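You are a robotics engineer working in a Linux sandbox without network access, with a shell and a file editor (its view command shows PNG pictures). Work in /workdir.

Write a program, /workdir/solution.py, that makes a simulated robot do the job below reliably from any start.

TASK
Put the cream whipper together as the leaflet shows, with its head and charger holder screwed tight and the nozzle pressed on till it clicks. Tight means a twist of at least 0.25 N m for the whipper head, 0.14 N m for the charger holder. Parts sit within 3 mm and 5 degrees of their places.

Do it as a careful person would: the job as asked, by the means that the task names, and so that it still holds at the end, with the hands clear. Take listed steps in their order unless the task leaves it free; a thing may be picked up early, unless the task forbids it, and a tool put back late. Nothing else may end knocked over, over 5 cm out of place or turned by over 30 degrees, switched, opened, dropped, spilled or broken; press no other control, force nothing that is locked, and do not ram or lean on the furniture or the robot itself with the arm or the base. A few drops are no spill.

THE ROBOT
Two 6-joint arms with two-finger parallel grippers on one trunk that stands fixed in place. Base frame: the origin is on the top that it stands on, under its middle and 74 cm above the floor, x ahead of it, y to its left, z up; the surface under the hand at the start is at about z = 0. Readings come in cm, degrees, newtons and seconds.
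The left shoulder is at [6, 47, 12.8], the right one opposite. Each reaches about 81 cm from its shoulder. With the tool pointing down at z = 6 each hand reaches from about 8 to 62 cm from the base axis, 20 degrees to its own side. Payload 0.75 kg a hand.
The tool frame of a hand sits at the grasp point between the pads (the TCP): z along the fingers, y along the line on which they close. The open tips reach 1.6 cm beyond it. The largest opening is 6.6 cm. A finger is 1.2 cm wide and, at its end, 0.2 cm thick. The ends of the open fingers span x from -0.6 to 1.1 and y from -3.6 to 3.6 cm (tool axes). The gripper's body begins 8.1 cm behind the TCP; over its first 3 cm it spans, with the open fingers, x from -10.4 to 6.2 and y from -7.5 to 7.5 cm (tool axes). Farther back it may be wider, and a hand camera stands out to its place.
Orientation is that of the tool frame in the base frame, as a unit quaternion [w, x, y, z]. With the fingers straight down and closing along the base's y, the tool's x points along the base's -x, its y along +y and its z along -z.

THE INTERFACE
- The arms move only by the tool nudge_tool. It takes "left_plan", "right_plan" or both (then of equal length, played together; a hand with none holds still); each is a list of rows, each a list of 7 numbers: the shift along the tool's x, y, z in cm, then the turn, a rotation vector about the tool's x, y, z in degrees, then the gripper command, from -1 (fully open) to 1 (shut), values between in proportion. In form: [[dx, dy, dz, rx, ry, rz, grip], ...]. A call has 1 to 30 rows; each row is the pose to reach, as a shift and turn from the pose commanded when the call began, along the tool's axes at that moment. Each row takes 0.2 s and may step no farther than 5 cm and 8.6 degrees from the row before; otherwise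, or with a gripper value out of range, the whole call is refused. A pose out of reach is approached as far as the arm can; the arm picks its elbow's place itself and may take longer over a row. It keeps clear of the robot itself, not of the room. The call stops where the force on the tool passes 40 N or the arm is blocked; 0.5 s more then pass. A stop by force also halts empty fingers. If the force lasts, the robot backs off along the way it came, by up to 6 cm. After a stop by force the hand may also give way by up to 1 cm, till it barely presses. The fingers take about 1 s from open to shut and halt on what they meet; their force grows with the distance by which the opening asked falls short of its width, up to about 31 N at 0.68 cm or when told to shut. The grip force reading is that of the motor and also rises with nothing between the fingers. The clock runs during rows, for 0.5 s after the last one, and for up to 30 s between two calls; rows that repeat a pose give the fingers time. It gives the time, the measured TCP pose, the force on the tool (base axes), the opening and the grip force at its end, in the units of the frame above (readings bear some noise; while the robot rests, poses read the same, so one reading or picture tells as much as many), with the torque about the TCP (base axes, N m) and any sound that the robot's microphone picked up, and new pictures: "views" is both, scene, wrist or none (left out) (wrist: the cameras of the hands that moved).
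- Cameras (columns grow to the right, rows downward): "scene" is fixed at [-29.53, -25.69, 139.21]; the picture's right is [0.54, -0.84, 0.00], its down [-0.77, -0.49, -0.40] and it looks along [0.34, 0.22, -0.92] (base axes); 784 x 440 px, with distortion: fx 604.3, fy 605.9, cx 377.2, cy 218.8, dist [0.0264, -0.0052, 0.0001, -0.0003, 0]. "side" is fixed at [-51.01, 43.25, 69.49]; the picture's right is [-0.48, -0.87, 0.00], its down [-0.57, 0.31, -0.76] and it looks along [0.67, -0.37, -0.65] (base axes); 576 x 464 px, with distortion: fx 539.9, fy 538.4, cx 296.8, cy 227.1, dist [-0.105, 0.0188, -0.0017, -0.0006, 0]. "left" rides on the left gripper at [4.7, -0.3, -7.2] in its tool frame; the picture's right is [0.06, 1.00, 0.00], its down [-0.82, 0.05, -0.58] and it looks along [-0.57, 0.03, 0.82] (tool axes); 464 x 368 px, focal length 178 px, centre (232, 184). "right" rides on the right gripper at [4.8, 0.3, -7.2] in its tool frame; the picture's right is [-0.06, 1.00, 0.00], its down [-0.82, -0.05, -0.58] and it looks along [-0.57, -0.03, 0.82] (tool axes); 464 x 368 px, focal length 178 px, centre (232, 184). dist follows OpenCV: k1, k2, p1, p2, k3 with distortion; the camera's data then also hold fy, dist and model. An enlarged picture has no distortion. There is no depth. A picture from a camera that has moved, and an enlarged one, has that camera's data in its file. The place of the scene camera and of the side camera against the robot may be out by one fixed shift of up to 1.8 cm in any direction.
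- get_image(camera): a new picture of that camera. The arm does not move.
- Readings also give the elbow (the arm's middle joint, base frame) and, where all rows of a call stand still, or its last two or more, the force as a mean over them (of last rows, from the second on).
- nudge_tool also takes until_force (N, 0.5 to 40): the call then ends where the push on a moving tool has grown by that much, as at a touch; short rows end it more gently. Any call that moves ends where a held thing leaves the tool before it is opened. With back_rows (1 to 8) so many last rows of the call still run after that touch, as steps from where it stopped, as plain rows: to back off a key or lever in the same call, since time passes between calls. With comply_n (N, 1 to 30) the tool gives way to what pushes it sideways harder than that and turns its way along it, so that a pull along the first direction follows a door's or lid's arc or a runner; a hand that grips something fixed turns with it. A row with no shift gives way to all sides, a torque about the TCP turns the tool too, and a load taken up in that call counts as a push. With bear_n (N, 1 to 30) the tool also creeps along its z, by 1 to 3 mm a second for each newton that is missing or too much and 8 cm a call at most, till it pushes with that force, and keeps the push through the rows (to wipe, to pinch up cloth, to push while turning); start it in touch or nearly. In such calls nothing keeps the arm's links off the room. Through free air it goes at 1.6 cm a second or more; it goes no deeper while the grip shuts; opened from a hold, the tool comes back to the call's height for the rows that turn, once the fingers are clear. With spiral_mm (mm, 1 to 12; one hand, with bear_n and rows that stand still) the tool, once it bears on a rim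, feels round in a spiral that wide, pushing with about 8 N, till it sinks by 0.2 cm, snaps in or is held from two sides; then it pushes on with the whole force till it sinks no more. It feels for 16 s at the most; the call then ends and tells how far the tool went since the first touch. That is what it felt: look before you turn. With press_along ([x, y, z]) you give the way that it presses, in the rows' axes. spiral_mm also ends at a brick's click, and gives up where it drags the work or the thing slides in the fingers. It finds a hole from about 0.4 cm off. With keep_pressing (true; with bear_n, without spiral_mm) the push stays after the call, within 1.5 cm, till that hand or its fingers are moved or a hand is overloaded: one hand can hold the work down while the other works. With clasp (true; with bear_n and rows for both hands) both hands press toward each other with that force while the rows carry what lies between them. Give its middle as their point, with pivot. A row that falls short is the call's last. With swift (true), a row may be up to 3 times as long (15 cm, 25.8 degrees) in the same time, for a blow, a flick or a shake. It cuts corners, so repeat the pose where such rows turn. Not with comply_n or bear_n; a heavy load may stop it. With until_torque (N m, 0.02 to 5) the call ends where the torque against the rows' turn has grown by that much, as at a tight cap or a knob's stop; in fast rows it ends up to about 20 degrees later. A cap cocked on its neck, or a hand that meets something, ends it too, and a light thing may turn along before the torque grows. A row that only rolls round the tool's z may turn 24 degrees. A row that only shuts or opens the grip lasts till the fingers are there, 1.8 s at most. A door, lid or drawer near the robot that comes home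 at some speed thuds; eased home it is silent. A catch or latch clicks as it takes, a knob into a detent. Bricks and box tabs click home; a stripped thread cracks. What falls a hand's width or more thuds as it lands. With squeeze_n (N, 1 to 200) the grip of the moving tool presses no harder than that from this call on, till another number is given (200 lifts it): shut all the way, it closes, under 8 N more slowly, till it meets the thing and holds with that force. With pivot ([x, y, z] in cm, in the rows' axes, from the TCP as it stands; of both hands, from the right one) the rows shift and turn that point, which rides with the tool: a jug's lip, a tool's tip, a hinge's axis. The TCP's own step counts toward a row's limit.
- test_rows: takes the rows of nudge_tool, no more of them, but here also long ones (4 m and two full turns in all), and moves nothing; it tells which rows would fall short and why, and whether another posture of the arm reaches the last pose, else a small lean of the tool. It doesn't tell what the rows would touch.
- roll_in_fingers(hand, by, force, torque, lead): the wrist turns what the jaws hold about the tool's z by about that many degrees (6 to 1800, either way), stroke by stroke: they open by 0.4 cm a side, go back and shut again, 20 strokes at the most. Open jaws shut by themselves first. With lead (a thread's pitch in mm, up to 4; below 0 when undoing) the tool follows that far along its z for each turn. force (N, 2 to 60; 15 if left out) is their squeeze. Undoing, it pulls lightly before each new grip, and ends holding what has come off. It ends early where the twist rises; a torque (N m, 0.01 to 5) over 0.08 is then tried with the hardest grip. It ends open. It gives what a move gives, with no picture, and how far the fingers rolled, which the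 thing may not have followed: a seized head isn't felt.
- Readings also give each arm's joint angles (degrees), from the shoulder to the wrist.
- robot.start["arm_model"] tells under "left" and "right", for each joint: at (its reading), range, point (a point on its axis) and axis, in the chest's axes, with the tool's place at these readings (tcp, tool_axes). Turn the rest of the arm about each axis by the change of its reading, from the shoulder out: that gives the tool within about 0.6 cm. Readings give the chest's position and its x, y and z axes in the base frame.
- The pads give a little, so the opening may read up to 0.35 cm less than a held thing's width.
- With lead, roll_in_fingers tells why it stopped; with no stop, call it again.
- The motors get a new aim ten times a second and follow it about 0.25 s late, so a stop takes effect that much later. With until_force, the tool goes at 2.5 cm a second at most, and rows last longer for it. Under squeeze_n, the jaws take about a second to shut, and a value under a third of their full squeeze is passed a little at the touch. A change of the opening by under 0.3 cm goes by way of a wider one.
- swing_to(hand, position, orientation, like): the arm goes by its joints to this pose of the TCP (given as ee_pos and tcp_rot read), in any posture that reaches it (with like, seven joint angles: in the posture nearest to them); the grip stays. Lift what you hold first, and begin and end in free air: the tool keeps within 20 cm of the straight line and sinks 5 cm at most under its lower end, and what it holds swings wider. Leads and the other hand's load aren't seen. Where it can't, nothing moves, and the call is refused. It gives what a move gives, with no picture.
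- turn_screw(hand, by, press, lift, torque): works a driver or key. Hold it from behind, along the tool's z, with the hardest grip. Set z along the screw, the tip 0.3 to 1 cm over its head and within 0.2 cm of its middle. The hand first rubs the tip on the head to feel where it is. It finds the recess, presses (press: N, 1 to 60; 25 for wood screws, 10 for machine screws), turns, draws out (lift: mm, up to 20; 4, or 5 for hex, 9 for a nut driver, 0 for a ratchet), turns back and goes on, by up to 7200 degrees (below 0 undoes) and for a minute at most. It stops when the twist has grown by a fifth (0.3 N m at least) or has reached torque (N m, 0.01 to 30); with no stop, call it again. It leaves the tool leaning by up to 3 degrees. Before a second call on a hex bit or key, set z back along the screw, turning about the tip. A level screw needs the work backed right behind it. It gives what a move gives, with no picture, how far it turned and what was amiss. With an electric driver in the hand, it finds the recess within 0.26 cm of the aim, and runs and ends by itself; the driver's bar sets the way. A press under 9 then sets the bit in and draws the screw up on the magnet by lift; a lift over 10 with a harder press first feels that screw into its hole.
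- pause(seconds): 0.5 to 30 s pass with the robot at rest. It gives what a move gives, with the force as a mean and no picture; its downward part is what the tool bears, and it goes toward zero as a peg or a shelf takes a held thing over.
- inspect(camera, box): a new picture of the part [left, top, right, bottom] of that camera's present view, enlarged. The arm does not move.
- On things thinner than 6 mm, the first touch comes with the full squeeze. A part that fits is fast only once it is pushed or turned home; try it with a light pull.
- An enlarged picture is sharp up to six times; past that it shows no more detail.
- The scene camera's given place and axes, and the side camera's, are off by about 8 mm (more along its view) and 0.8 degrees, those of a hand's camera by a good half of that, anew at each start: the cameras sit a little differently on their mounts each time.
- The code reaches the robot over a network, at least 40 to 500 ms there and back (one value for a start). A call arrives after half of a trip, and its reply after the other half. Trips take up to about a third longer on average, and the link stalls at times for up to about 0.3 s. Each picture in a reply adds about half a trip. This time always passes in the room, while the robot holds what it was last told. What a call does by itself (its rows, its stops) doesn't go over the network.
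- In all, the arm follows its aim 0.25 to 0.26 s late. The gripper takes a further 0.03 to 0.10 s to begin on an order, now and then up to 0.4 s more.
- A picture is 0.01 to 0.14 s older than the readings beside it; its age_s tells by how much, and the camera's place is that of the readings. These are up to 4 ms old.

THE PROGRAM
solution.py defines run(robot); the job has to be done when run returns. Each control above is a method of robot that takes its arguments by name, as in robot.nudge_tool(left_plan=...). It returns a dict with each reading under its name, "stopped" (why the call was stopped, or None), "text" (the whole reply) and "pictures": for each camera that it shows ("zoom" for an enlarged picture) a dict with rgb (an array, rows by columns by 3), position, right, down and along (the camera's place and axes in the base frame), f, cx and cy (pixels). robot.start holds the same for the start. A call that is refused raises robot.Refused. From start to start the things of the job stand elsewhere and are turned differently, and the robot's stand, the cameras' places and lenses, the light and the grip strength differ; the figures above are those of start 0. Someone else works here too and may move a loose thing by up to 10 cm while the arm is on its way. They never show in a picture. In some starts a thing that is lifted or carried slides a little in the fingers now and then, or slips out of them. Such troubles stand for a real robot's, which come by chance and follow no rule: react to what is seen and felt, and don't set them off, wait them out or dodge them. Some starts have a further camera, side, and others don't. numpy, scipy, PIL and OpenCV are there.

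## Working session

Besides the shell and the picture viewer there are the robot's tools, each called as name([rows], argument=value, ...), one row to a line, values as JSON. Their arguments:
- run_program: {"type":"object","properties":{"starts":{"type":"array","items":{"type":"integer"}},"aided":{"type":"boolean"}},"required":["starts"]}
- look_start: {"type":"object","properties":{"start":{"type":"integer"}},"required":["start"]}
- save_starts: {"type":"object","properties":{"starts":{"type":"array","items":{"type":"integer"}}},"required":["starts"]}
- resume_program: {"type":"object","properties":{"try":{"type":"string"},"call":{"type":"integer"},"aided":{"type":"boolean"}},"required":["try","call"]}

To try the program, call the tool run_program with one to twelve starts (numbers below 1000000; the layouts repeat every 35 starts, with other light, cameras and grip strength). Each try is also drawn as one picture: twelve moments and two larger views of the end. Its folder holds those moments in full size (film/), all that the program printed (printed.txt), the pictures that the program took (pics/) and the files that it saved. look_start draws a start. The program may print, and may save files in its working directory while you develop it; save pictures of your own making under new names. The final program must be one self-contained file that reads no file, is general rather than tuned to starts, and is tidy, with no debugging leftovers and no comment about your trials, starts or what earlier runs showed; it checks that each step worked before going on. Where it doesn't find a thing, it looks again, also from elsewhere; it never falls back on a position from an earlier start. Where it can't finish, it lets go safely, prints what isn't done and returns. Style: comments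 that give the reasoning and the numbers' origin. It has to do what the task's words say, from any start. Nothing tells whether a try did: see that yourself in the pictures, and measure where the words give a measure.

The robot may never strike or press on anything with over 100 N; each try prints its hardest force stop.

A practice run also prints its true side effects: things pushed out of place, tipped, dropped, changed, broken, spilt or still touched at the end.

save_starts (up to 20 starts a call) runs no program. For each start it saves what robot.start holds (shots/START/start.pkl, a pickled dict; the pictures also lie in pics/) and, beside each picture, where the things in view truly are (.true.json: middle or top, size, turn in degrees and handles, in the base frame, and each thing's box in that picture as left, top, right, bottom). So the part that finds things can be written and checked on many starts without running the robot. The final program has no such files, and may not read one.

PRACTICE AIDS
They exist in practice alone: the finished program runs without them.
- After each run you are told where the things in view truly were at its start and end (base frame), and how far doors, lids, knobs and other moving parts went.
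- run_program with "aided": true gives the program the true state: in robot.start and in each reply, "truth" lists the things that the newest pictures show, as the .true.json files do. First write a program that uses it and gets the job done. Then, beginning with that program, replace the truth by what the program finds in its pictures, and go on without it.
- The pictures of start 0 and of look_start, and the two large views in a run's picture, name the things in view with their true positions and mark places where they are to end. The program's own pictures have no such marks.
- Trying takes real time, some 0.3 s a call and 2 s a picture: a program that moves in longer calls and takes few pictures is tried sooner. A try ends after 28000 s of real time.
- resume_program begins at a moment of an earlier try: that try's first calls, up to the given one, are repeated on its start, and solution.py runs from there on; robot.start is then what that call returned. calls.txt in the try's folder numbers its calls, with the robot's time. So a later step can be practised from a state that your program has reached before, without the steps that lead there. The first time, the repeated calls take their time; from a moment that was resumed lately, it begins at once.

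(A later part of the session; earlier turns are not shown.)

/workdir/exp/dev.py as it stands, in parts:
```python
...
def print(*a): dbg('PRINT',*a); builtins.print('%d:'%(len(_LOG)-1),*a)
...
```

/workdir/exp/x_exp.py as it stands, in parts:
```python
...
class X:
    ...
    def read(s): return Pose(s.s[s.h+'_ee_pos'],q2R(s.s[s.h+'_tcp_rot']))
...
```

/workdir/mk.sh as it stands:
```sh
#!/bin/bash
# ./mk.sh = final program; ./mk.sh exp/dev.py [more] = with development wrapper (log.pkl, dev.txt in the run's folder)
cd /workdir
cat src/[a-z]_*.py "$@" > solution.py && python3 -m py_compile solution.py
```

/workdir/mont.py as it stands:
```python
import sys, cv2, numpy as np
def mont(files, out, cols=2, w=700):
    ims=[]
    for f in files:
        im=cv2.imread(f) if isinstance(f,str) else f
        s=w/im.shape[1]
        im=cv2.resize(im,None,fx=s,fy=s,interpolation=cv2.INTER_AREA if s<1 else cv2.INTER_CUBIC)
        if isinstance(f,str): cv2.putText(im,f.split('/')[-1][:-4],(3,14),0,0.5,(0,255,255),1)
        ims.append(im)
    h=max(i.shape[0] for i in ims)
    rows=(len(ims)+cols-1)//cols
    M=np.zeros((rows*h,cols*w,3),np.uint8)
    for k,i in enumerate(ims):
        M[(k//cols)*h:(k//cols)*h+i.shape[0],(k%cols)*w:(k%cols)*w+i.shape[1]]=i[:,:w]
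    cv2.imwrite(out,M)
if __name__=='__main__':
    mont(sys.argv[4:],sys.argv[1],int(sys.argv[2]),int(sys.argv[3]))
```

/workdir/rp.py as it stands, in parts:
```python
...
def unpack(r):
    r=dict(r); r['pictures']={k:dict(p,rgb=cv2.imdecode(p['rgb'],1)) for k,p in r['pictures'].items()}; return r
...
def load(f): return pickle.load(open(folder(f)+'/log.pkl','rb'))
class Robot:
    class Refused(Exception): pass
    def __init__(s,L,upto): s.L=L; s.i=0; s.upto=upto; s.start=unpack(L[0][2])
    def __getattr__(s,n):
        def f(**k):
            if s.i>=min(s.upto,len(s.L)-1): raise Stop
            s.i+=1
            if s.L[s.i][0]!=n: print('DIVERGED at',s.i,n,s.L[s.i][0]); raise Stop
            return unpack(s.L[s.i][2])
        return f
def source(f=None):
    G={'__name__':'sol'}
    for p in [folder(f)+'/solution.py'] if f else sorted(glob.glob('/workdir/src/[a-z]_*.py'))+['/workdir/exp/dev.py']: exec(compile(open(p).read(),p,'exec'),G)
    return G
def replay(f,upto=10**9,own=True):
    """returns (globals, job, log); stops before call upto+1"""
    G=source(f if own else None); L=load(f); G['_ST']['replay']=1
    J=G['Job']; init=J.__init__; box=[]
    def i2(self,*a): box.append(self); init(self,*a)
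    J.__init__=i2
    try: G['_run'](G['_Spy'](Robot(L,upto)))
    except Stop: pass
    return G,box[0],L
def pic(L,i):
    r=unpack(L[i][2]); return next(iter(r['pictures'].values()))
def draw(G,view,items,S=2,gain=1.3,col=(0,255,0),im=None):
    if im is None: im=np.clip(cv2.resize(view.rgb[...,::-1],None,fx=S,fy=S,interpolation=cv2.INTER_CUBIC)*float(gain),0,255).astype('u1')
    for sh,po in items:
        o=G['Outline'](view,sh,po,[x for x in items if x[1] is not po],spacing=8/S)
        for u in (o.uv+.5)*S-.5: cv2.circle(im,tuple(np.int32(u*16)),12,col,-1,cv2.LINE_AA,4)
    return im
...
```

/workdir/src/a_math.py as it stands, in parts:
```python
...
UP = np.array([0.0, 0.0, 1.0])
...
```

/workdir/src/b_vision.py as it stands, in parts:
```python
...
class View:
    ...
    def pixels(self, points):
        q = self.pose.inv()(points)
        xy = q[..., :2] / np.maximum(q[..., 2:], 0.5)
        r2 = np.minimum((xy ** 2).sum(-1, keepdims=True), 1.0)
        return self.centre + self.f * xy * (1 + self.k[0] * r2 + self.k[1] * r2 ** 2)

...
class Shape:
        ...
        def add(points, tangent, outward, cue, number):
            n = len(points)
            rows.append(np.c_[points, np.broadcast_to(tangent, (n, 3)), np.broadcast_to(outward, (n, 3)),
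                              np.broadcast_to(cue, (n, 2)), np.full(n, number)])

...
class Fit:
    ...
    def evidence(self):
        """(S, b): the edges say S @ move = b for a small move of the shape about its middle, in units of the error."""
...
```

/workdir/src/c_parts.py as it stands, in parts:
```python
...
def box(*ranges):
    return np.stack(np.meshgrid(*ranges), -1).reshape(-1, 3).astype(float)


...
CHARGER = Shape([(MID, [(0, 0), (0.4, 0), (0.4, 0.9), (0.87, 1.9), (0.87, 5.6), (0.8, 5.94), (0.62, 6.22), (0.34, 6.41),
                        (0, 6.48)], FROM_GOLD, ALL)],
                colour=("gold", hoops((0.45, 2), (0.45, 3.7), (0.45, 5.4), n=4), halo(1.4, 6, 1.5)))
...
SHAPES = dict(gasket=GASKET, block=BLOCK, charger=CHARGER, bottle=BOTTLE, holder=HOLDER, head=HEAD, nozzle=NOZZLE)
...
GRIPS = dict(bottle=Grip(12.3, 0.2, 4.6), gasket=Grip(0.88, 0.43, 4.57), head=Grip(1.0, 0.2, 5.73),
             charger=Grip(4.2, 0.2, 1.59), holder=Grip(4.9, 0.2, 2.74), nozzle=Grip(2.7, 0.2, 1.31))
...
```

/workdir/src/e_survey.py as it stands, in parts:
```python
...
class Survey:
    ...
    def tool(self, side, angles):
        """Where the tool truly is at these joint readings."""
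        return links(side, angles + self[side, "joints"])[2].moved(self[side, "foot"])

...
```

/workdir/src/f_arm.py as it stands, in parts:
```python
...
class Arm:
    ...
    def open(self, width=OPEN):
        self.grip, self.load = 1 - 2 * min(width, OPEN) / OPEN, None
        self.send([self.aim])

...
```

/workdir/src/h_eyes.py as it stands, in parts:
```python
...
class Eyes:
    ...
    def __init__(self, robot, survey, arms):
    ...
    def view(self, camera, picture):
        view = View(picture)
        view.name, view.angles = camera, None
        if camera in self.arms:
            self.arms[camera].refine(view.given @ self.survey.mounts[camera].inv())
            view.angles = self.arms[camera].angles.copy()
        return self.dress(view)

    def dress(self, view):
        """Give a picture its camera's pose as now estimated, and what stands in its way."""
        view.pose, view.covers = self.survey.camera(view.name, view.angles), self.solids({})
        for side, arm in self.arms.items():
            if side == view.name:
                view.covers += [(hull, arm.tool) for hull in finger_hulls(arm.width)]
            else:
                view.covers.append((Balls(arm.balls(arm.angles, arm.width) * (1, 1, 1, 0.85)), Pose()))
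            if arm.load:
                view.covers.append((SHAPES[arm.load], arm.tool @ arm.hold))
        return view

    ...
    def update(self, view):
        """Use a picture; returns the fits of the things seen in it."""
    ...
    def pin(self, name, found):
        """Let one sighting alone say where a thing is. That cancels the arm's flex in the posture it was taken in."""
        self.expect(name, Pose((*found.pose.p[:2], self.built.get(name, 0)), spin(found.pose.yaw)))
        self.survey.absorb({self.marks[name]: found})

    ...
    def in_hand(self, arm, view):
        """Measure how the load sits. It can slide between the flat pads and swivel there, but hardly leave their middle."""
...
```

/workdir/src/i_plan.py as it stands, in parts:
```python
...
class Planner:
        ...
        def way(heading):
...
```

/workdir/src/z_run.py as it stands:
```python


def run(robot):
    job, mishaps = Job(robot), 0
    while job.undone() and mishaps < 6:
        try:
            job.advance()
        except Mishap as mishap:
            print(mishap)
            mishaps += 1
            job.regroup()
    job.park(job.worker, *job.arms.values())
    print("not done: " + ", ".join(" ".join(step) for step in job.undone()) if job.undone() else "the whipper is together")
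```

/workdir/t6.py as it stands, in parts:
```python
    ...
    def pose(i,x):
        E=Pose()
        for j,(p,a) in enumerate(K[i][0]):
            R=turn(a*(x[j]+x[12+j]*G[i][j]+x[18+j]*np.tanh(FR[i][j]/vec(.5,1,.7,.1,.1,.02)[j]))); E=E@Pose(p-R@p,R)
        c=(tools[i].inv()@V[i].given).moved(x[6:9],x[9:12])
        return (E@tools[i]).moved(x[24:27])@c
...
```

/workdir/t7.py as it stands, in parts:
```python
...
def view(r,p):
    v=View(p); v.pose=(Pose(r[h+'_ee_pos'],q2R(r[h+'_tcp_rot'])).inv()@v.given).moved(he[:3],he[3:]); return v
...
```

```bash
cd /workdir
cut -c1-200 runs/023_start6/dev.txt | tail -n +121; python3 - <<'E'
from rp import *
L=load('023')
for i in list(range(112,184))+list(range(392,399)):
    n,k,r=L[i]
    if n=='get_image': 
        print(i,'img',[(t['name'][-6:],t['centre'],t['yaw'],t['tilt']) for t in r['truth'] if t['name'] in('whipper head','whipper bottle')]); continue
    h='left' if 'left_plan' in k else 'right'
    if i>390 or 'until_torque' in k or i>168: print(i,n[:5],h[0],len(k.get(h+'_plan',[])),r[h+'_joint angles'],r[h+'_wrist_torque'][2],'w',r['right_gripper_width'],r['left_gripper_width'],r['right_force'],r['left_wrist_torque'])
E
```

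```text
253  495   view right blo:0.69[ 0.17 -0.35] noz:0.48[ 0.19 -0.24] hea:0.47[ 0.31 -0.33]y-19 
253  495   sight head 0.47 [ 0.31 -0.31]y-19 fit-mark [ 0.01  0.01 -0.2 ] tilt 0.4 true z [11.9, 16.3]
260  503 PRINT charger short 0.33
261  504 REPLY ['heard: thud, thud']
263  506   view right blo:0.73[ 0.21 -0.38] noz:0.42[ 0.22 -0.27] bot:0.37[ 0.37 -0.41] hea:0.71[ 0.36 -0.36]y1 
263  506 PRINT the charger does not show where it should
263  506 >> regroup
265  510 >> pick holder right lean 0 cost 0.1
269  518   view right hol:0.91[ 0.23 -0.42] 
269  518   sight holder 0.91 [ 0.24 -0.39] fit-mark [-0.01  0.04 -0.12] tilt 0.3 true z [0.0, 7.2]
272  521   view right hol:0.88[ 0.23 -0.41] 
272  521   sight holder 0.88 [ 0.23 -0.43] fit-mark [-0.    0.04 -0.04] tilt 0.3 true z [0.0, 7.2]
284  533   hand holder 0.66 pinch [ 0.28 -0.05  1.26] axis [ 0.03  0.   -1.  ] w 2.73 err [ 0.28 -0.5   0.05] tilt 1.4/0
284  533   view right  
284  533 >> mount right holder
287  543   hand holder 0.61 pinch [ 0.26 -0.04  1.28] axis [ 0.03  0.   -1.  ] w 2.73 err [ 0.41 -0.37  0.  ] tilt 0.5/1
287  543   view right blo:0.69[ 0.21 -0.39] noz:0.38[ 0.22 -0.27] hea:0.64[ 0.35 -0.35]y1 
289  544   hand holder 0.59 pinch [ 0.27 -0.05  1.26] axis [ 0.03  0.01 -1.  ] w 2.73 err [ 0.42 -0.42  0.05] tilt 0.1/1
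289  544   view right blo:0.67[ 0.21 -0.39] noz:0.42[ 0.22 -0.27] hea:0.68[ 0.35 -0.36]y1 
289  544   sight head 0.68 [ 0.37 -0.36]y1 fit-mark [ 0.    0.01 -0.36] tilt 0.3 true z [11.9, 16.3]
297  554 PRINT holder short 0.08
300  557   view right hea:0.57[ 0.35 -0.28]y1 hol:0.92[ 0.37 -0.38] 
300  557   sight holder 0.92 [ 0.39 -0.22] fit-mark [ 0.04 -0.11 -0.21] tilt 0.5 true z [15.7, 22.9]
300  557 >> screw holder
300  557 >> steady
307  577   sight bottle 0.64 [ 0.32 -0.36] fit-mark [0.06 0.11 0.  ] tilt 0.7 true z [0.0, 13.4]
309  579   sight bottle 0.50 [ 0.37 -0.33] fit-mark [ 0.01 -0.04  0.  ] tilt 0.1 true z [0.0, 13.4]
319  597   view right blo:0.82[ 0.17 -0.37] noz:0.52[ 0.2  -0.26] hea:0.51[ 0.41 -0.25]y4 hol:0.76[ 0.32 -0.34] 
319  597   sight holder 0.76 [ 0.28 -0.26] fit-mark [-0.02 -0.16 -0.18] tilt 0.5 true z [15.7, 22.9]
323  602 >> stroke right holder
335  635 >> stroke right holder
349  671 >> stroke right holder
358  704 >> stroke right holder
359  713 REPLY ['stopped in row 30 (right hand): the torque grew by the amount asked; the commanded pose is now the measured one']
367  721 PRINT holder turned 1074 [0.   0.15 0.21 0.24 0.27] 2.75
371  724   view right noz:0.35[ 0.19 -0.25] hea:0.60[ 0.38 -0.24]y3 hol:0.88[ 0.35 -0.28] 
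371  724   sight holder 0.88 [ 0.37 -0.28] fit-mark [ 0.02  0.08 -0.13] tilt 0.6 true z [15.1, 22.3]
372  732 >> release
378  748 >> pick nozzle right lean 15 cost 1.3
385  768   view right blo:0.80[ 0.16 -0.37] noz:0.49[ 0.19 -0.25] 
385  768   sight nozzle 0.49 [ 0.18 -0.25] fit-mark [-0.01  0.    0.03] tilt 0.4 true z [0.0, 4.4]
387  770   view right noz:0.43[ 0.19 -0.26] 
387  770   sight nozzle 0.43 [ 0.2  -0.28] fit-mark [ 0.01  0.04 -0.06] tilt 0.2 true z [0.0, 4.4]
393  778   hand nozzle 0.56 pinch [ 0.1  -0.04  1.48] axis [-0.26 -0.01 -0.96] w 1.34 err [ 0.32 -0.2  -0.15] tilt 0.9/1
393  778   view right blo:0.73[ 0.16 -0.37] 
393  778 >> steady
398  795 PRINT ading)[i], within=0.3)
    ~~~~~~^^^^^^^^^^^^^^^^^^^^^^^^^^^^^^^^^^^^^^^^^^^^^^^^^^^^^
  File "solution.py", line 918, in go
    self.follow(self.solve(line(self.tool, pose, step)), **options)
    ~~~~~~~~~~~^^^^^^^^^^^^^^^^^^^^^^^^^^^^^^^^^^^^^^^^^^^^^^^^^^^^
  File "solution.py", line 901, in follow
    done = self.send(aims + aims[-1:] * rest, **options)
  File "solution.py", line 882, in send
    self.read(self.robot.nudge_tool(**{self.side + "_plan": rows}, **options))
              ~~~~~~~~~~~~~~~~~~~~~^^^^^^^^^^^^^^^^^^^^^^^^^^^^^^^^^^^^^^^^^^
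  File "solution.py", line 1899, in f
    r=getattr(s._r,n)(**k); s._note(n,k,r); return r
           ~~~~~~~~~~~~^^
Refused: row 1 steps farther than a row can; nothing moved

112 img [('bottle', [29.6, -25.9, 6.7], -124.0, 0), ('r head', [29.0, -26.1, 15.0], 109.0, 0)]
116 nudge r 22 [40.2, -5.0, 0.0, 111.1, 2.5, 74.9, 4.7] 0.09 w 5.7 5.97 [-4.2, -2.0, 0.3] [-0.07, -0.05, -0.08]
117 nudge r 20 [39.6, -6.3, 0.0, 112.8, 3.0, 74.5, 154.1] 0.08 w 5.7 5.97 [5.4, 5.3, -0.3] [0.06, 0.0, -0.02]
123 img [('bottle', [29.6, -25.9, 6.7], -124.0, 0), ('r head', [29.3, -26.5, 14.7], 154.0, 0)]
129 nudge r 22 [39.5, -5.8, 0.0, 112.4, 2.9, 74.3, 94.2] 0.07 w 5.73 5.97 [7.3, 7.1, 0.8] [0.03, -0.06, 0.01]
130 nudge r 8 [39.9, -6.3, 0.0, 113.0, 2.7, 74.1, 154.5] 0.02 w 5.73 5.97 [7.9, 7.8, -0.1] [-0.04, 0.0, -0.03]
137 img [('bottle', [29.6, -25.9, 6.7], -124.0, 0), ('r head', [30.2, -25.7, 14.6], -70.0, 0)]
142 nudge r 22 [40.3, -5.0, 0.0, 111.8, 2.4, 74.3, 4.6] 0.08 w 5.72 5.97 [-1.5, 1.2, 1.6] [0.06, -0.07, -0.05]
143 nudge r 20 [39.7, -6.7, 0.0, 113.9, 3.1, 73.3, 154.2] 0.08 w 5.72 5.97 [8.4, 6.9, 1.4] [0.01, 0.01, -0.04]
149 img [('bottle', [29.5, -26.0, 6.7], -124.0, 0), ('r head', [29.8, -25.4, 14.3], -25.0, 0)]
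161 nudge r 22 [39.6, -5.7, 0.0, 113.0, 2.9, 73.6, 94.6] 0.07 w 5.72 5.97 [7.0, 6.5, 0.8] [-0.02, -0.02, -0.09]
162 nudge r 22 [39.9, -6.2, 0.0, 113.6, 2.9, 73.2, 157.2] 0.16 w 5.72 5.97 [8.0, 6.5, -0.4] [-0.04, -0.01, -0.08]
169 img [('bottle', [29.5, -26.0, 6.7], -124.0, 0), ('r head', [28.9, -26.2, 14.1], 108.0, 0)]
170 nudge r 1 [40.5, -8.4, 0.0, 106.8, 2.6, 82.4, -159.2] 0.01 w 6.61 5.97 [-4.9, -3.8, -2.0] [-0.07, -0.05, -0.03]
171 nudge r 5 [40.2, -6.3, 0.0, 113.9, 2.5, 73.4, -159.5] 0.02 w 6.61 5.97 [0.1, 1.1, 4.1] [-0.04, -0.03, 0.0]
172 nudge r 2 [40.4, -6.3, 0.0, 114.0, 2.7, 73.2, -159.4] -0.02 w 5.72 5.97 [0.8, 1.7, 5.2] [-0.05, -0.09, 0.04]
173 nudge r 30 [43.3, -5.4, 0.0, 113.0, 3.5, 72.5, -91.9] 0.87 w 5.63 5.68 [-7.6, 1.3, -1.2] [0.07, 0.01, -0.87]
174 nudge r 30 [43.5, -5.3, 0.0, 112.8, 3.6, 72.6, -89.7] -0.1 w 5.58 5.67 [0.6, 2.3, 3.1] [0.06, 0.09, 0.02]
175 nudge r 1 [43.4, -5.7, 0.0, 113.1, 3.6, 72.4, -89.4] 0.3 w 5.56 5.68 [3.4, 16.0, 2.4] [0.17, 0.19, -0.23]
176 pause r 0 [43.3, -5.7, 0.0, 113.2, 3.6, 72.4, -89.3] 0.26 w 5.56 5.67 [2.0, 14.1, 0.6] [0.07, 0.03, -0.16]
177 nudge r 1 [43.3, -5.7, 0.0, 113.2, 3.5, 72.4, -88.8] 0.59 w 5.56 5.68 [-3.1, 7.9, 4.1] [0.06, 0.06, -0.49]
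178 pause r 0 [43.3, -5.7, 0.0, 113.1, 3.5, 72.4, -88.6] 0.57 w 5.56 5.68 [-3.8, 6.1, 4.5] [-0.05, 0.05, -0.45]
179 nudge r 1 [43.4, -5.7, 0.0, 113.2, 3.3, 72.5, -88.7] -0.05 w 5.56 5.68 [1.2, 1.4, -0.8] [0.14, 0.0, -0.14]
180 nudge r 1 [43.4, -5.8, 0.0, 113.2, 3.4, 72.5, -89.3] -0.02 w 6.61 5.68 [2.3, 2.3, 1.0] [0.1, 0.04, -0.17]
181 nudge r 4 [43.3, -7.9, 0.0, 106.6, 3.1, 81.4, -89.7] 0.01 w 6.61 5.68 [0.1, -0.2, -5.2] [0.12, -0.07, -0.13]
182 img [('bottle', [29.1, -25.0, 6.9], -153.0, 3), ('r head', [28.7, -25.1, 14.3], 68.0, 3)]
183 nudge r 30 [-0.9, -18.5, 0.0, 90.6, 0.5, 108.9, -1.0] 0.04 w 6.61 5.68 [0.7, 0.1, -4.7] [0.06, -0.05, -0.07]
392 nudge r 6 [68.2, 17.1, 0.0, 80.0, 0.1, 69.8, 10.7] -0.03 w 1.34 6.62 [0.8, 1.4, -5.9] [-0.05, -0.06, 0.01]
393 img [('bottle', [29.0, -24.8, 6.7], -153.0, 0), ('r head', [28.4, -24.6, 14.1], 68.0, 0)]
394 nudge r 30 [13.8, -11.7, 0.0, 87.9, 0.5, 100.9, 1.7] -0.02 w 1.34 6.62 [7.2, 2.2, 4.6] [0.0, -0.04, 0.02]
395 nudge r 14 [-0.8, -19.1, 0.0, 90.1, 0.9, 109.3, -1.0] -0.04 w 1.34 6.62 [7.3, 0.4, 4.2] [-0.01, -0.02, 0.01]
396 nudge l 1 [49.1, -22.4, 0.0, 131.1, 11.3, 40.3, 34.2] 0.02 w 1.34 6.62 [6.5, 1.0, 4.8] [0.0, -0.01, 0.02]
397 nudge l 30 [83.4, 60.2, 0.0, 22.4, -78.9, 11.8, 90.0] 0.13 w 1.34 6.62 [4.6, 0.0, 2.0] [0.04, 0.03, 0.13]
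398 nudge l 5 [84.1, 64.0, 0.0, 15.3, -70.7, 13.3, 80.4] -0.27 w 1.34 6.62 [4.8, 1.2, 2.6] [-0.09, -0.11, -0.27]
```

```bash
cd /workdir && python3 - <<'E'
from rp import *
L=load('023')
for i in list(range(95,107))+list(range(184,191))+list(range(301,313))+list(range(372,380))+[396,397,398]:
    n,k,r=L[i]
    if 'left_plan' not in k: continue
    print(i,len(k['left_plan']),r['time'],r['left_joint angles'],r['left_ee_pos'],r['stopped'],[l for l in r['text'].split('\n') if not l.startswith(('left','right','chest','time'))])
E
```

```text
96 1 191.5 [-0.1, -20.4, 0.0, 91.4, 0.8, 109.0, 0.4] [29.51, 46.8, 32.82] None []
97 30 198.4 [68.4, 15.5, 0.0, 85.7, 27.7, 2.6, -24.7] [28.74, -11.38, 29.62] None []
98 17 202.4 [79.7, 33.7, 0.0, 84.1, 36.9, -27.2, -33.2] [23.37, -18.19, 18.65] None []
99 3 203.6 [79.2, 41.6, 0.0, 83.6, 28.4, -34.3, -22.8] [23.99, -18.86, 12.63] None []
100 1 204.5 [79.3, 41.6, 0.0, 83.4, 28.3, -34.1, -22.9] [23.83, -19.0, 12.66] None []
102 3 206.2 [78.2, 50.2, 0.0, 77.8, 25.5, -36.8, -20.0] [25.29, -20.21, 7.67] None []
104 1 207.4 [77.7, 52.5, 0.0, 72.2, 27.0, -34.1, -22.3] [26.14, -21.67, 8.14] None []
105 1 208.3 [77.9, 52.5, 0.0, 71.9, 27.5, -33.8, -22.9] [25.98, -21.77, 8.11] None []
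106 7 210.3 [76.7, 62.2, 0.0, 52.7, 35.4, -25.2, -32.3] [28.18, -25.7, 7.63] None []
185 1 398.9 [76.6, 62.7, 0.0, 52.0, 34.4, -25.2, -31.4] [28.3, -25.81, 7.61] None []
186 6 400.7 [78.4, 50.6, 0.0, 77.8, 24.3, -37.7, -19.3] [24.95, -20.35, 7.51] None []
187 6 402.5 [79.1, 40.2, 0.0, 85.2, 28.5, -35.4, -23.5] [24.22, -18.26, 13.38] None []
188 6 404.5 [79.3, 31.5, 0.0, 85.9, 36.5, -28.3, -32.3] [23.89, -17.3, 20.14] None []
189 30 411.4 [27.3, -6.6, 0.0, 88.9, 13.9, 65.1, -12.1] [42.13, 23.49, 31.02] None []
190 17 415.5 [-0.7, -20.1, 0.0, 90.5, 1.6, 108.7, -1.1] [29.84, 46.77, 33.12] None []
302 1 563.1 [-0.9, -20.2, 0.0, 90.5, 1.6, 109.0, -1.1] [29.74, 46.82, 33.16] None []
303 30 570.2 [66.8, 12.4, 0.0, 84.6, 44.0, 4.5, -37.6] [29.22, -10.13, 33.71] None []
304 21 575.0 [86.5, 34.2, 0.0, 82.4, 59.9, -38.8, -52.2] [20.76, -17.57, 19.45] None []
305 4 576.5 [84.4, 42.0, 0.0, 82.1, 51.2, -42.9, -40.5] [23.0, -17.88, 13.08] None []
306 1 577.4 [85.1, 42.0, 0.0, 82.0, 51.5, -42.9, -41.1] [22.32, -18.06, 13.16] None []
308 3 579.0 [83.7, 51.0, 0.0, 76.1, 47.8, -44.2, -36.9] [23.71, -19.52, 7.87] None []
310 1 580.4 [82.7, 53.2, 0.0, 70.4, 49.1, -41.5, -39.8] [24.82, -21.0, 8.32] None []
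311 1 581.2 [82.9, 53.3, 0.0, 70.2, 49.3, -41.3, -40.0] [24.57, -21.12, 8.32] None []
312 1 582.2 [82.7, 53.3, 0.0, 70.3, 49.2, -41.1, -40.0] [24.74, -21.04, 8.17] None []
373 1 732.5 [80.4, 62.6, 0.0, 51.8, 56.4, -34.1, -50.0] [27.6, -24.7, 7.69] None []
374 6 734.4 [83.9, 51.8, 0.0, 75.0, 48.3, -44.3, -37.5] [23.62, -19.79, 7.51] None []
375 6 736.2 [85.0, 41.6, 0.0, 82.4, 51.1, -43.3, -41.1] [22.39, -17.95, 13.56] None []
376 6 738.0 [85.6, 33.2, 0.0, 82.6, 60.7, -38.6, -52.7] [21.88, -17.06, 20.31] None []
377 30 742.8 [69.3, 13.0, 0.0, 84.6, 41.7, -0.9, -35.0] [28.1, -11.02, 34.42] None []
378 21 748.4 [53.1, -23.1, 0.0, 131.8, 7.8, 37.1, 39.6] [24.75, 19.3, 16.71] None []
379 30 755.1 [51.1, -19.4, 0.0, 128.8, 8.9, 37.4, 36.7] [26.51, 18.6, 16.54] None []
396 1 789.1 [49.1, -22.4, 0.0, 131.1, 11.3, 40.3, 34.2] [25.6, 20.48, 16.36] None []
397 30 794.2 [83.4, 60.2, 0.0, 22.4, -78.9, 11.8, 90.0] [18.96, -30.28, 28.2] None []
398 5 795.2 [84.1, 64.0, 0.0, 15.3, -70.7, 13.3, 80.4] [18.41, -30.55, 28.23] None []
```

```bash
cd /workdir && python3 - <<'E'
from rp import *
L=load('023')
for i in (377,378,379,397,398): print(i,[l for l in L[i][2]['text'].split('\n') if not l.startswith(('right_','chest'))], L[i][2].keys() if i==377 else '')
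import re
kinds=set()
for n,k,r in L:
    for l in r['text'].split('\n'): kinds.add(re.sub(r'[-\d.]+','#',l)[:150])
print(kinds)
E
python3 rp.py 023 59 61 63 71 89 182 213 219 263 393 103 300
```

```text
377 ['time: 742.8', 'left_ee_pos: [28.1, -11.02, 34.42]', 'left_tcp_rot: [0.526, 0.386, 0.64, -0.405]', 'left_force: [3.2, -7.4, -2.1]', 'left_wrist_torque: [-0.15, -0.14, 0.18]', 'left_gripper_width: 6.62', 'left_finger_force: 0.1', 'left_joint angles: [69.3, 13.0, 0.0, 84.6, 41.7, -0.9, -35.0]', 'left_elbow: [10.23, 35.39, 40.72]', "left hand out of reach, approached as far as the arm can: row 19 (row 19: the arm can't take that pose from this posture; short by 0.5 cm and 0.0 degrees)", "left joints allow a turn about the tool's z of: [240.0, -290.0]"] dict_keys(['stopped', 'text', 'time', 'left_ee_pos', 'left_tcp_rot', 'left_force', 'left_wrist_torque', 'left_gripper_width', 'left_finger_force', 'left_joint angles', 'left_elbow', 'left hand out of reach, approached as far as the arm can', 'right_ee_pos', 'right_tcp_rot', 'right_force', 'right_wrist_torque', 'right_gripper_width', 'right_finger_force', 'right_joint angles', 'right_elbow', "left joints allow a turn about the tool's z of", 'chest position', 'chest axes', 'truth', 'pictures'])
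378 ['time: 748.4', 'left_ee_pos: [24.75, 19.3, 16.71]', 'left_tcp_rot: [0.162, 0.072, 0.952, -0.251]', 'left_force: [5.0, -6.8, -0.4]', 'left_wrist_torque: [-0.17, -0.19, 0.05]', 'left_gripper_width: 6.62', 'left_finger_force: 0.2', 'left_joint angles: [53.1, -23.1, 0.0, 131.8, 7.8, 37.1, 39.6]', 'left_elbow: [2.23, 51.76, 42.87]', "left joints allow a turn about the tool's z of: [210.0, -130.0]"] 
379 ['time: 755.1', 'left_ee_pos: [26.51, 18.6, 16.54]', 'left_tcp_rot: [0.162, 0.074, 0.954, -0.243]', 'left_force: [5.1, -6.1, 1.0]', 'left_wrist_torque: [-0.16, -0.19, 0.03]', 'left_gripper_width: 6.62', 'left_finger_force: 0.0', 'left_joint angles: [51.1, -19.4, 0.0, 128.8, 8.9, 37.4, 36.7]', 'left_elbow: [3.31, 50.44, 43.27]', "left joints allow a turn about the tool's z of: [210.0, -140.0]"] 
397 ['time: 794.2', 'left_ee_pos: [18.96, -30.28, 28.2]', 'left_tcp_rot: [0.547, 0.335, 0.586, -0.495]', 'left_force: [0.2, 5.7, 7.8]', 'left_wrist_torque: [0.04, 0.03, 0.13]', 'left_gripper_width: 6.62', 'left_finger_force: 0.0', 'left_joint angles: [83.4, 60.2, 0.0, 22.4, -78.9, 11.8, 90.0]', 'left_elbow: [9.24, 18.29, 22.38]', 'left hand out of reach, approached as far as the arm can: row 21 (row 21: the arm is stretched; short by 0.6 cm and 1.0 degrees)', "left joints allow a turn about the tool's z of: [270.0, -90.0]"] 
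398 ['time: 795.2', 'left_ee_pos: [18.41, -30.55, 28.23]', 'left_tcp_rot: [0.556, 0.334, 0.579, -0.493]', 'left_force: [1.3, 3.5, 8.2]', 'left_wrist_torque: [-0.09, -0.11, -0.27]', 'left_gripper_width: 6.62', 'left_finger_force: 0.1', 'left_joint angles: [84.1, 64.0, 0.0, 15.3, -70.7, 13.3, 80.4]', 'left_elbow: [8.84, 17.46, 20.67]', 'left hand out of reach, approached as far as the arm can: row 2 (row 2: the arm is stretched; short by 0.6 cm and 1.0 degrees)', "left joints allow a turn about the tool's z of: [260.0, -110.0]"] 
{'left_gripper_width: #', 'left_wrist_torque: [#, #, #]', 'left_force: [#, #, #]', 'right_ee_pos: [#, #, #]', 'chest axes: [[#, #, #], [#, #, #], [#, #, #]]', 'right_joint angles: [#, #, #, #, #, #, #]', 'right_gripper_width: #', 'right_elbow: [#, #, #]', 'right_tcp_rot: [#, #, #, #]', 'left_mean force: [#, #, #]', 'stopped in row # (right hand): the torque grew by the amount asked; the commanded pose is now the measured one', "left hand out of reach, approached as far as the arm can: row # (row #: the arm can't take that pose from this posture; short by # cm and # degrees)", 'left hand out of reach, approached as far as the arm can: row # (row #: the arm is stretched; short by # cm and # degrees)', 'right_mean force: [#, #, #]', 'heard: thud, thud', 'left_elbow: [#, #, #]', '# times; it has an f, cx and cy of its own', 'left_finger_force: #', 'right_wrist_torque: [#, #, #]', 'chest position: [#, #, #]', "right joints allow a turn about the tool's z of: [#, #]", 'taken', 'left_ee_pos: [#, #, #]', 'right_force: [#, #, #]', 'left_joint angles: [#, #, #, #, #, #, #]', "left joints allow a turn about the tool's z of: [#, #]", 'left_tcp_rot: [#, #, #, #]', 'time: #', 'right_finger_force: #'}
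```

View /workdir/v/m.png

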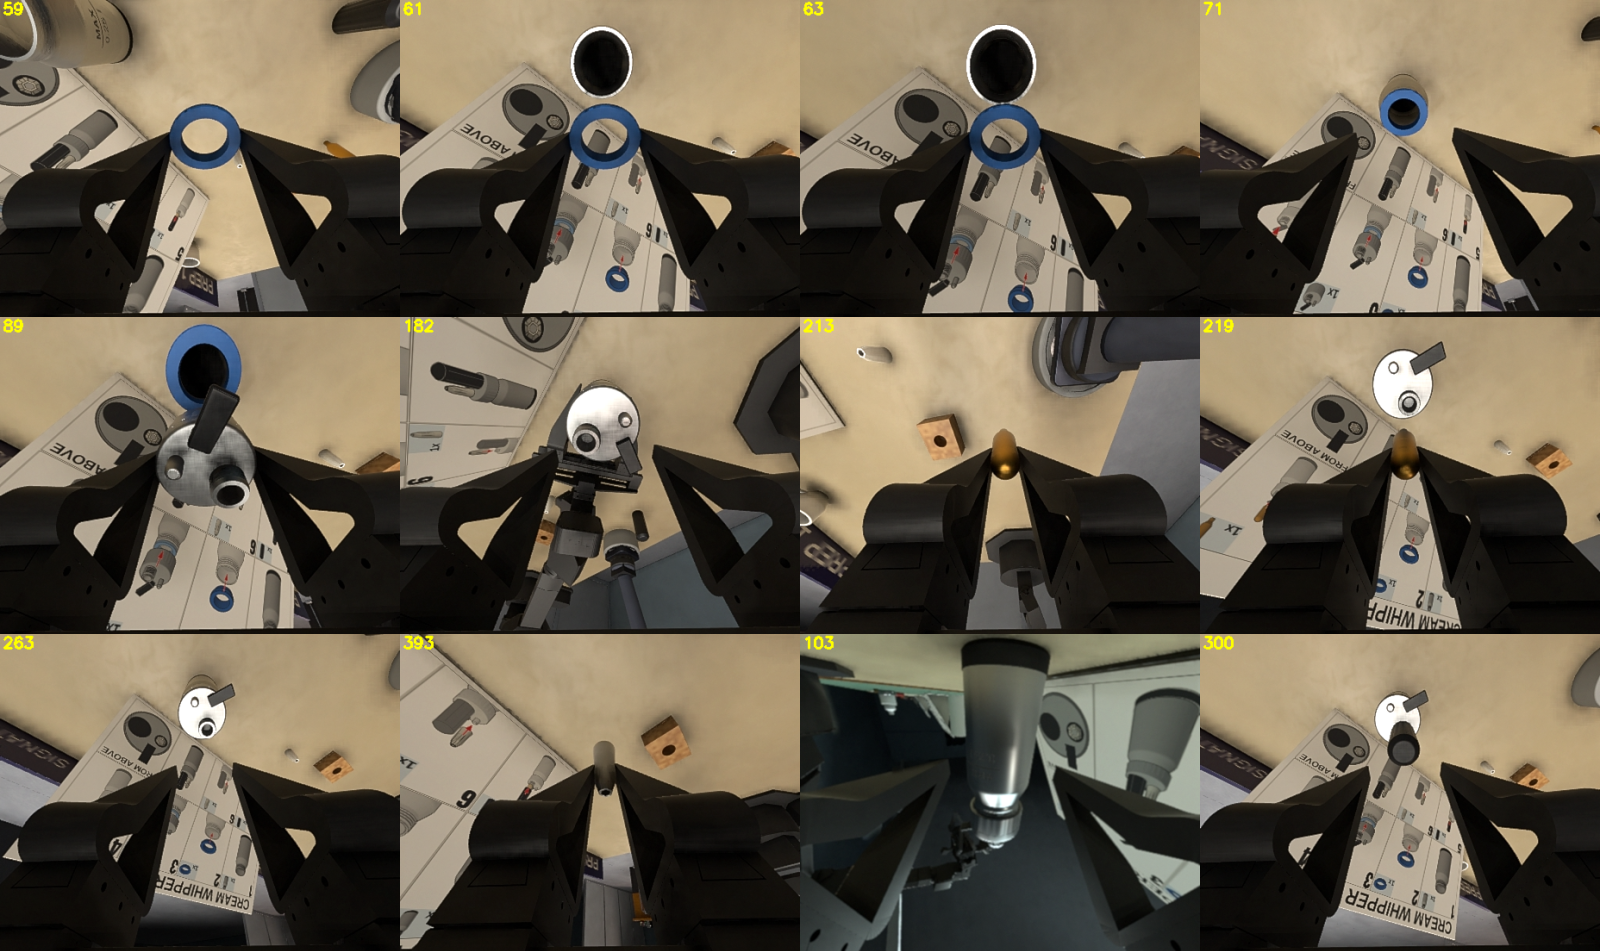

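```bash
cd /workdir && cat > t28.py <<'E'
from rp import *
np.set_printoptions(precision=2, suppress=True, linewidth=170)
G,J,L=replay('023',194); globals().update({k:v for k,v in G.items() if not k.startswith('_') and k not in('print','run')})
E=J.eyes; a=J.arms['right']; v=E.view('right',pic(L,195))
seen=E.update(v); f=seen['charger']; print(f.pose.p,E.pose('charger').p,v.pose.p,f.merit,f.shown)
S,b=f.evidence(); print(S,b)
E.pin('charger',f); print(E.pose('charger').p)
im=draw(G,v,[(CHARGER,f.pose)],S=8); im=draw(G,v,[(CHARGER,E.pose('charger'))],S=8,col=(0,0,255),im=im); u=(v.pixels(f.pose(CHARGER.middle))+.5)*8
ims=[cv2.getRectSubPix(im,(400,400),tuple(map(float,u)))]
for c,n in ((59,'gasket'),(213,'charger'),(393,'nozzle')):
    G,J,L=replay('023',c-1); E=J.eyes; a=J.arms['right']; v=E.view('right',pic(L,c)); h0=a.hold; E.in_hand(a,v); v.covers=v.covers[:-1]
    im=draw(G,v,[(G['SHAPES'][n],a.tool@h0)],S=5,gain=1.6,col=(0,0,255)); im=draw(G,v,[(G['SHAPES'][n],a.tool@a.hold)],S=5,im=im); u=(v.pixels((a.tool@h0)(G['SHAPES'][n].middle))+.5)*5
    ims.append(cv2.getRectSubPix(im,(520,520),tuple(map(float,u)))); print(n,h0(GRIPS[n].height*UP),a.hold(GRIPS[n].height*UP))
mont(ims,'v/m.png',2,700)
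E
time python3 t28.py 2>&1 | grep -v '^[0-9]*:'
```

```text
[ 9.44  6.01 -0.53] [9.44 5.93 0.  ] [ 9.67  0.98 24.88] 0.6997228797748781 1.0
[[ -1.14  -0.67  -1.16   0.01  -0.03   0.01]
 [ 19.76 -12.31  -2.98   0.18   0.49  -0.12]
 [  2.82   6.02   1.31   0.09   0.58   0.72]
 [  0.53  -0.42  -0.11  -1.78   0.33   0.02]
 [ -3.8    1.79   0.43   0.15   1.71  -0.96]
 [  0.24   0.29   0.06  -0.01  -0.09  -0.31]] [-0.    0.04  5.23  0.08 -1.02 -0.11]
[ 9.88  6.49 -0.  ]
gasket [ 0.31 -0.    1.18] [ 0.15 -0.01  1.43]
charger [0.42 0.   1.51] [ 0.25 -0.04  1.54]
DIVERGED at 263 nudge_tool get_image
Traceback (most recent call last):
  File "/workdir/t28.py", line 11, in <module>
    G,J,L=replay('023',c-1); E=J.eyes; a=J.arms['right']; v=E.view('right',pic(L,c)); h0=a.hold; E.in_hand(a,v); v.covers=v.covers[:-1]
                                                                                                 ~~~~~~~~~^^^^^
  File "/workdir/runs/023_start6/solution.py", line 1905, in g
    r=f(self,*a,**k)
  File "/workdir/runs/023_start6/solution.py", line 1302, in in_hand
    raise Mishap(f"the {arm.load} does not sit in the fingers as it should")
sol.Mishap: the charger does not sit in the fingers as it should
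real	1m52.977s
user	2m13.917s
sys	0m1.614s
```

```bash
cd /workdir && python3 - <<'E'
p='/workdir/src/h_eyes.py'; s=open(p).read()
s=s.replace('''        """Give a picture its camera's pose as now estimated, and what stands in its way."""
''','''        """The picture with its camera's pose as now estimated, and with what stands in its way."""
        view = copy.copy(view)
''')
s=s.replace("        self.dress(view)\n        for name in SHAPES:","        view = self.dress(view)\n        for name in SHAPES:")
open(p,'w').write(s)
p='/workdir/rp.py'; s=open(p).read()
s=s.replace('''    def __init__(s,L,upto): s.L=L; s.i=0;''','''    def __init__(s,L,upto,hook): s.L=L; s.i=0; s.hook=hook; s.miss=0;''')
s=s.replace('''            if s.i>=min(s.upto,len(s.L)-1): raise Stop
            s.i+=1
            if s.L[s.i][0]!=n: print('DIVERGED at',s.i,n,s.L[s.i][0]); raise Stop
''','''            if s.i>=min(s.upto,len(s.L)-1): raise Stop
            if s.L[s.i+1][0]!=n:
                s.miss+=1
                if s.miss>25: print('DIVERGED at',s.i,n,s.L[s.i+1][0]); raise Stop
                if n in('nudge_tool','pause'): return unpack(next(s.L[j][2] for j in range(s.i,-1,-1) if 'time' in s.L[j][2]))
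                while s.L[s.i+1][0]!=n: s.i+=1
            s.i+=1
            if s.hook: s.hook(s.i)
''')
s=s.replace("def replay(f,upto=10**9,own=True):","def replay(f,upto=10**9,own=True,hook=None):")
s=s.replace("Robot(L,upto)))","Robot(L,upto,hook and (lambda i:hook(G,box[0],L,i)))))")
open(p,'w').write(s)
E
cat > t28.py <<'E'
from rp import *
import copy
np.set_printoptions(precision=2, suppress=True, linewidth=170)
ims=[]
def hook(G,J,L,c):
    if c not in (59,84,213,284,393,251): return
    E=J.eyes; a=J.arms['right']; n=a.load
    if not n: return
    v=E.view('right',pic(L,c)); h0=a.hold; sh=G['SHAPES'][n]
    try: E.in_hand(a,v)
    except Exception as e: print(e)
    h1=a.hold; a.hold=h0; v.covers=v.covers[:-1]
    im=draw(G,v,[(sh,a.tool@h0)],S=5,gain=1.6,col=(0,0,255)); im=draw(G,v,[(sh,a.tool@h1)],S=5,im=im); u=(v.pixels((a.tool@h0)(sh.middle))+.5)*5
    ims.append(cv2.getRectSubPix(im,(620,620),tuple(map(float,u)))); P=G['GRIPS'][n].height*G['UP']; print(n,h0(P),h1(P))
replay('023',394,hook=hook)
mont(ims,'v/m.png',3,620)
E
time python3 t28.py 2>&1 | grep -v '^[0-9]*:'
```

```text
gasket [ 0.31 -0.    1.18] [ 0.15 -0.01  1.43]
head [ 0.38 -0.    1.37] [ 0.24 -0.03  1.34]
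charger [0.42 0.   1.51] [ 0.25 -0.04  1.54]
charger [ 0.32 -0.03  1.78] [ 0.52 -0.04  2.11]
Traceback (most recent call last):
  File "/workdir/t28.py", line 15, in <module>
    replay('023',394,hook=hook)
    ~~~~~~^^^^^^^^^^^^^^^^^^^^^
  File "/workdir/rp.py", line 34, in replay
    try: G['_run'](G['_Spy'](Robot(L,upto,hook and (lambda i:hook(G,box[0],L,i)))))
         ~~~~~~~~~^^^^^^^^^^^^^^^^^^^^^^^^^^^^^^^^^^^^^^^^^^^^^^^^^^^^^^^^^^^^^^^^^
  File "/workdir/runs/023_start6/solution.py", line 1869, in run
    job.advance()
    ~~~~~~~~~~~^^
  File "/workdir/runs/023_start6/solution.py", line 1560, in advance
    self.seek(name, self.eyes.top)
    ~~~~~~~~~^^^^^^^^^^^^^^^^^^^^^
  File "/workdir/runs/023_start6/solution.py", line 1905, in g
    r=f(self,*a,**k)
  File "/workdir/runs/023_start6/solution.py", line 1610, in seek
    self.eyes.scan()
    ~~~~~~~~~~~~~~^^
  File "/workdir/runs/023_start6/solution.py", line 1261, in scan
    view = self.take(camera)
  File "/workdir/runs/023_start6/solution.py", line 1156, in take
    return self.view(camera, self.robot.get_image(camera=camera)["pictures"][camera])
                             ~~~~~~~~~~~~~~~~~~~~~~~~~~~~~~~~~~~~~~~~~~~~~~~^^^^^^^^
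KeyError: 'scene'
real	0m33.191s
user	0m39.750s
sys	0m1.254s
```

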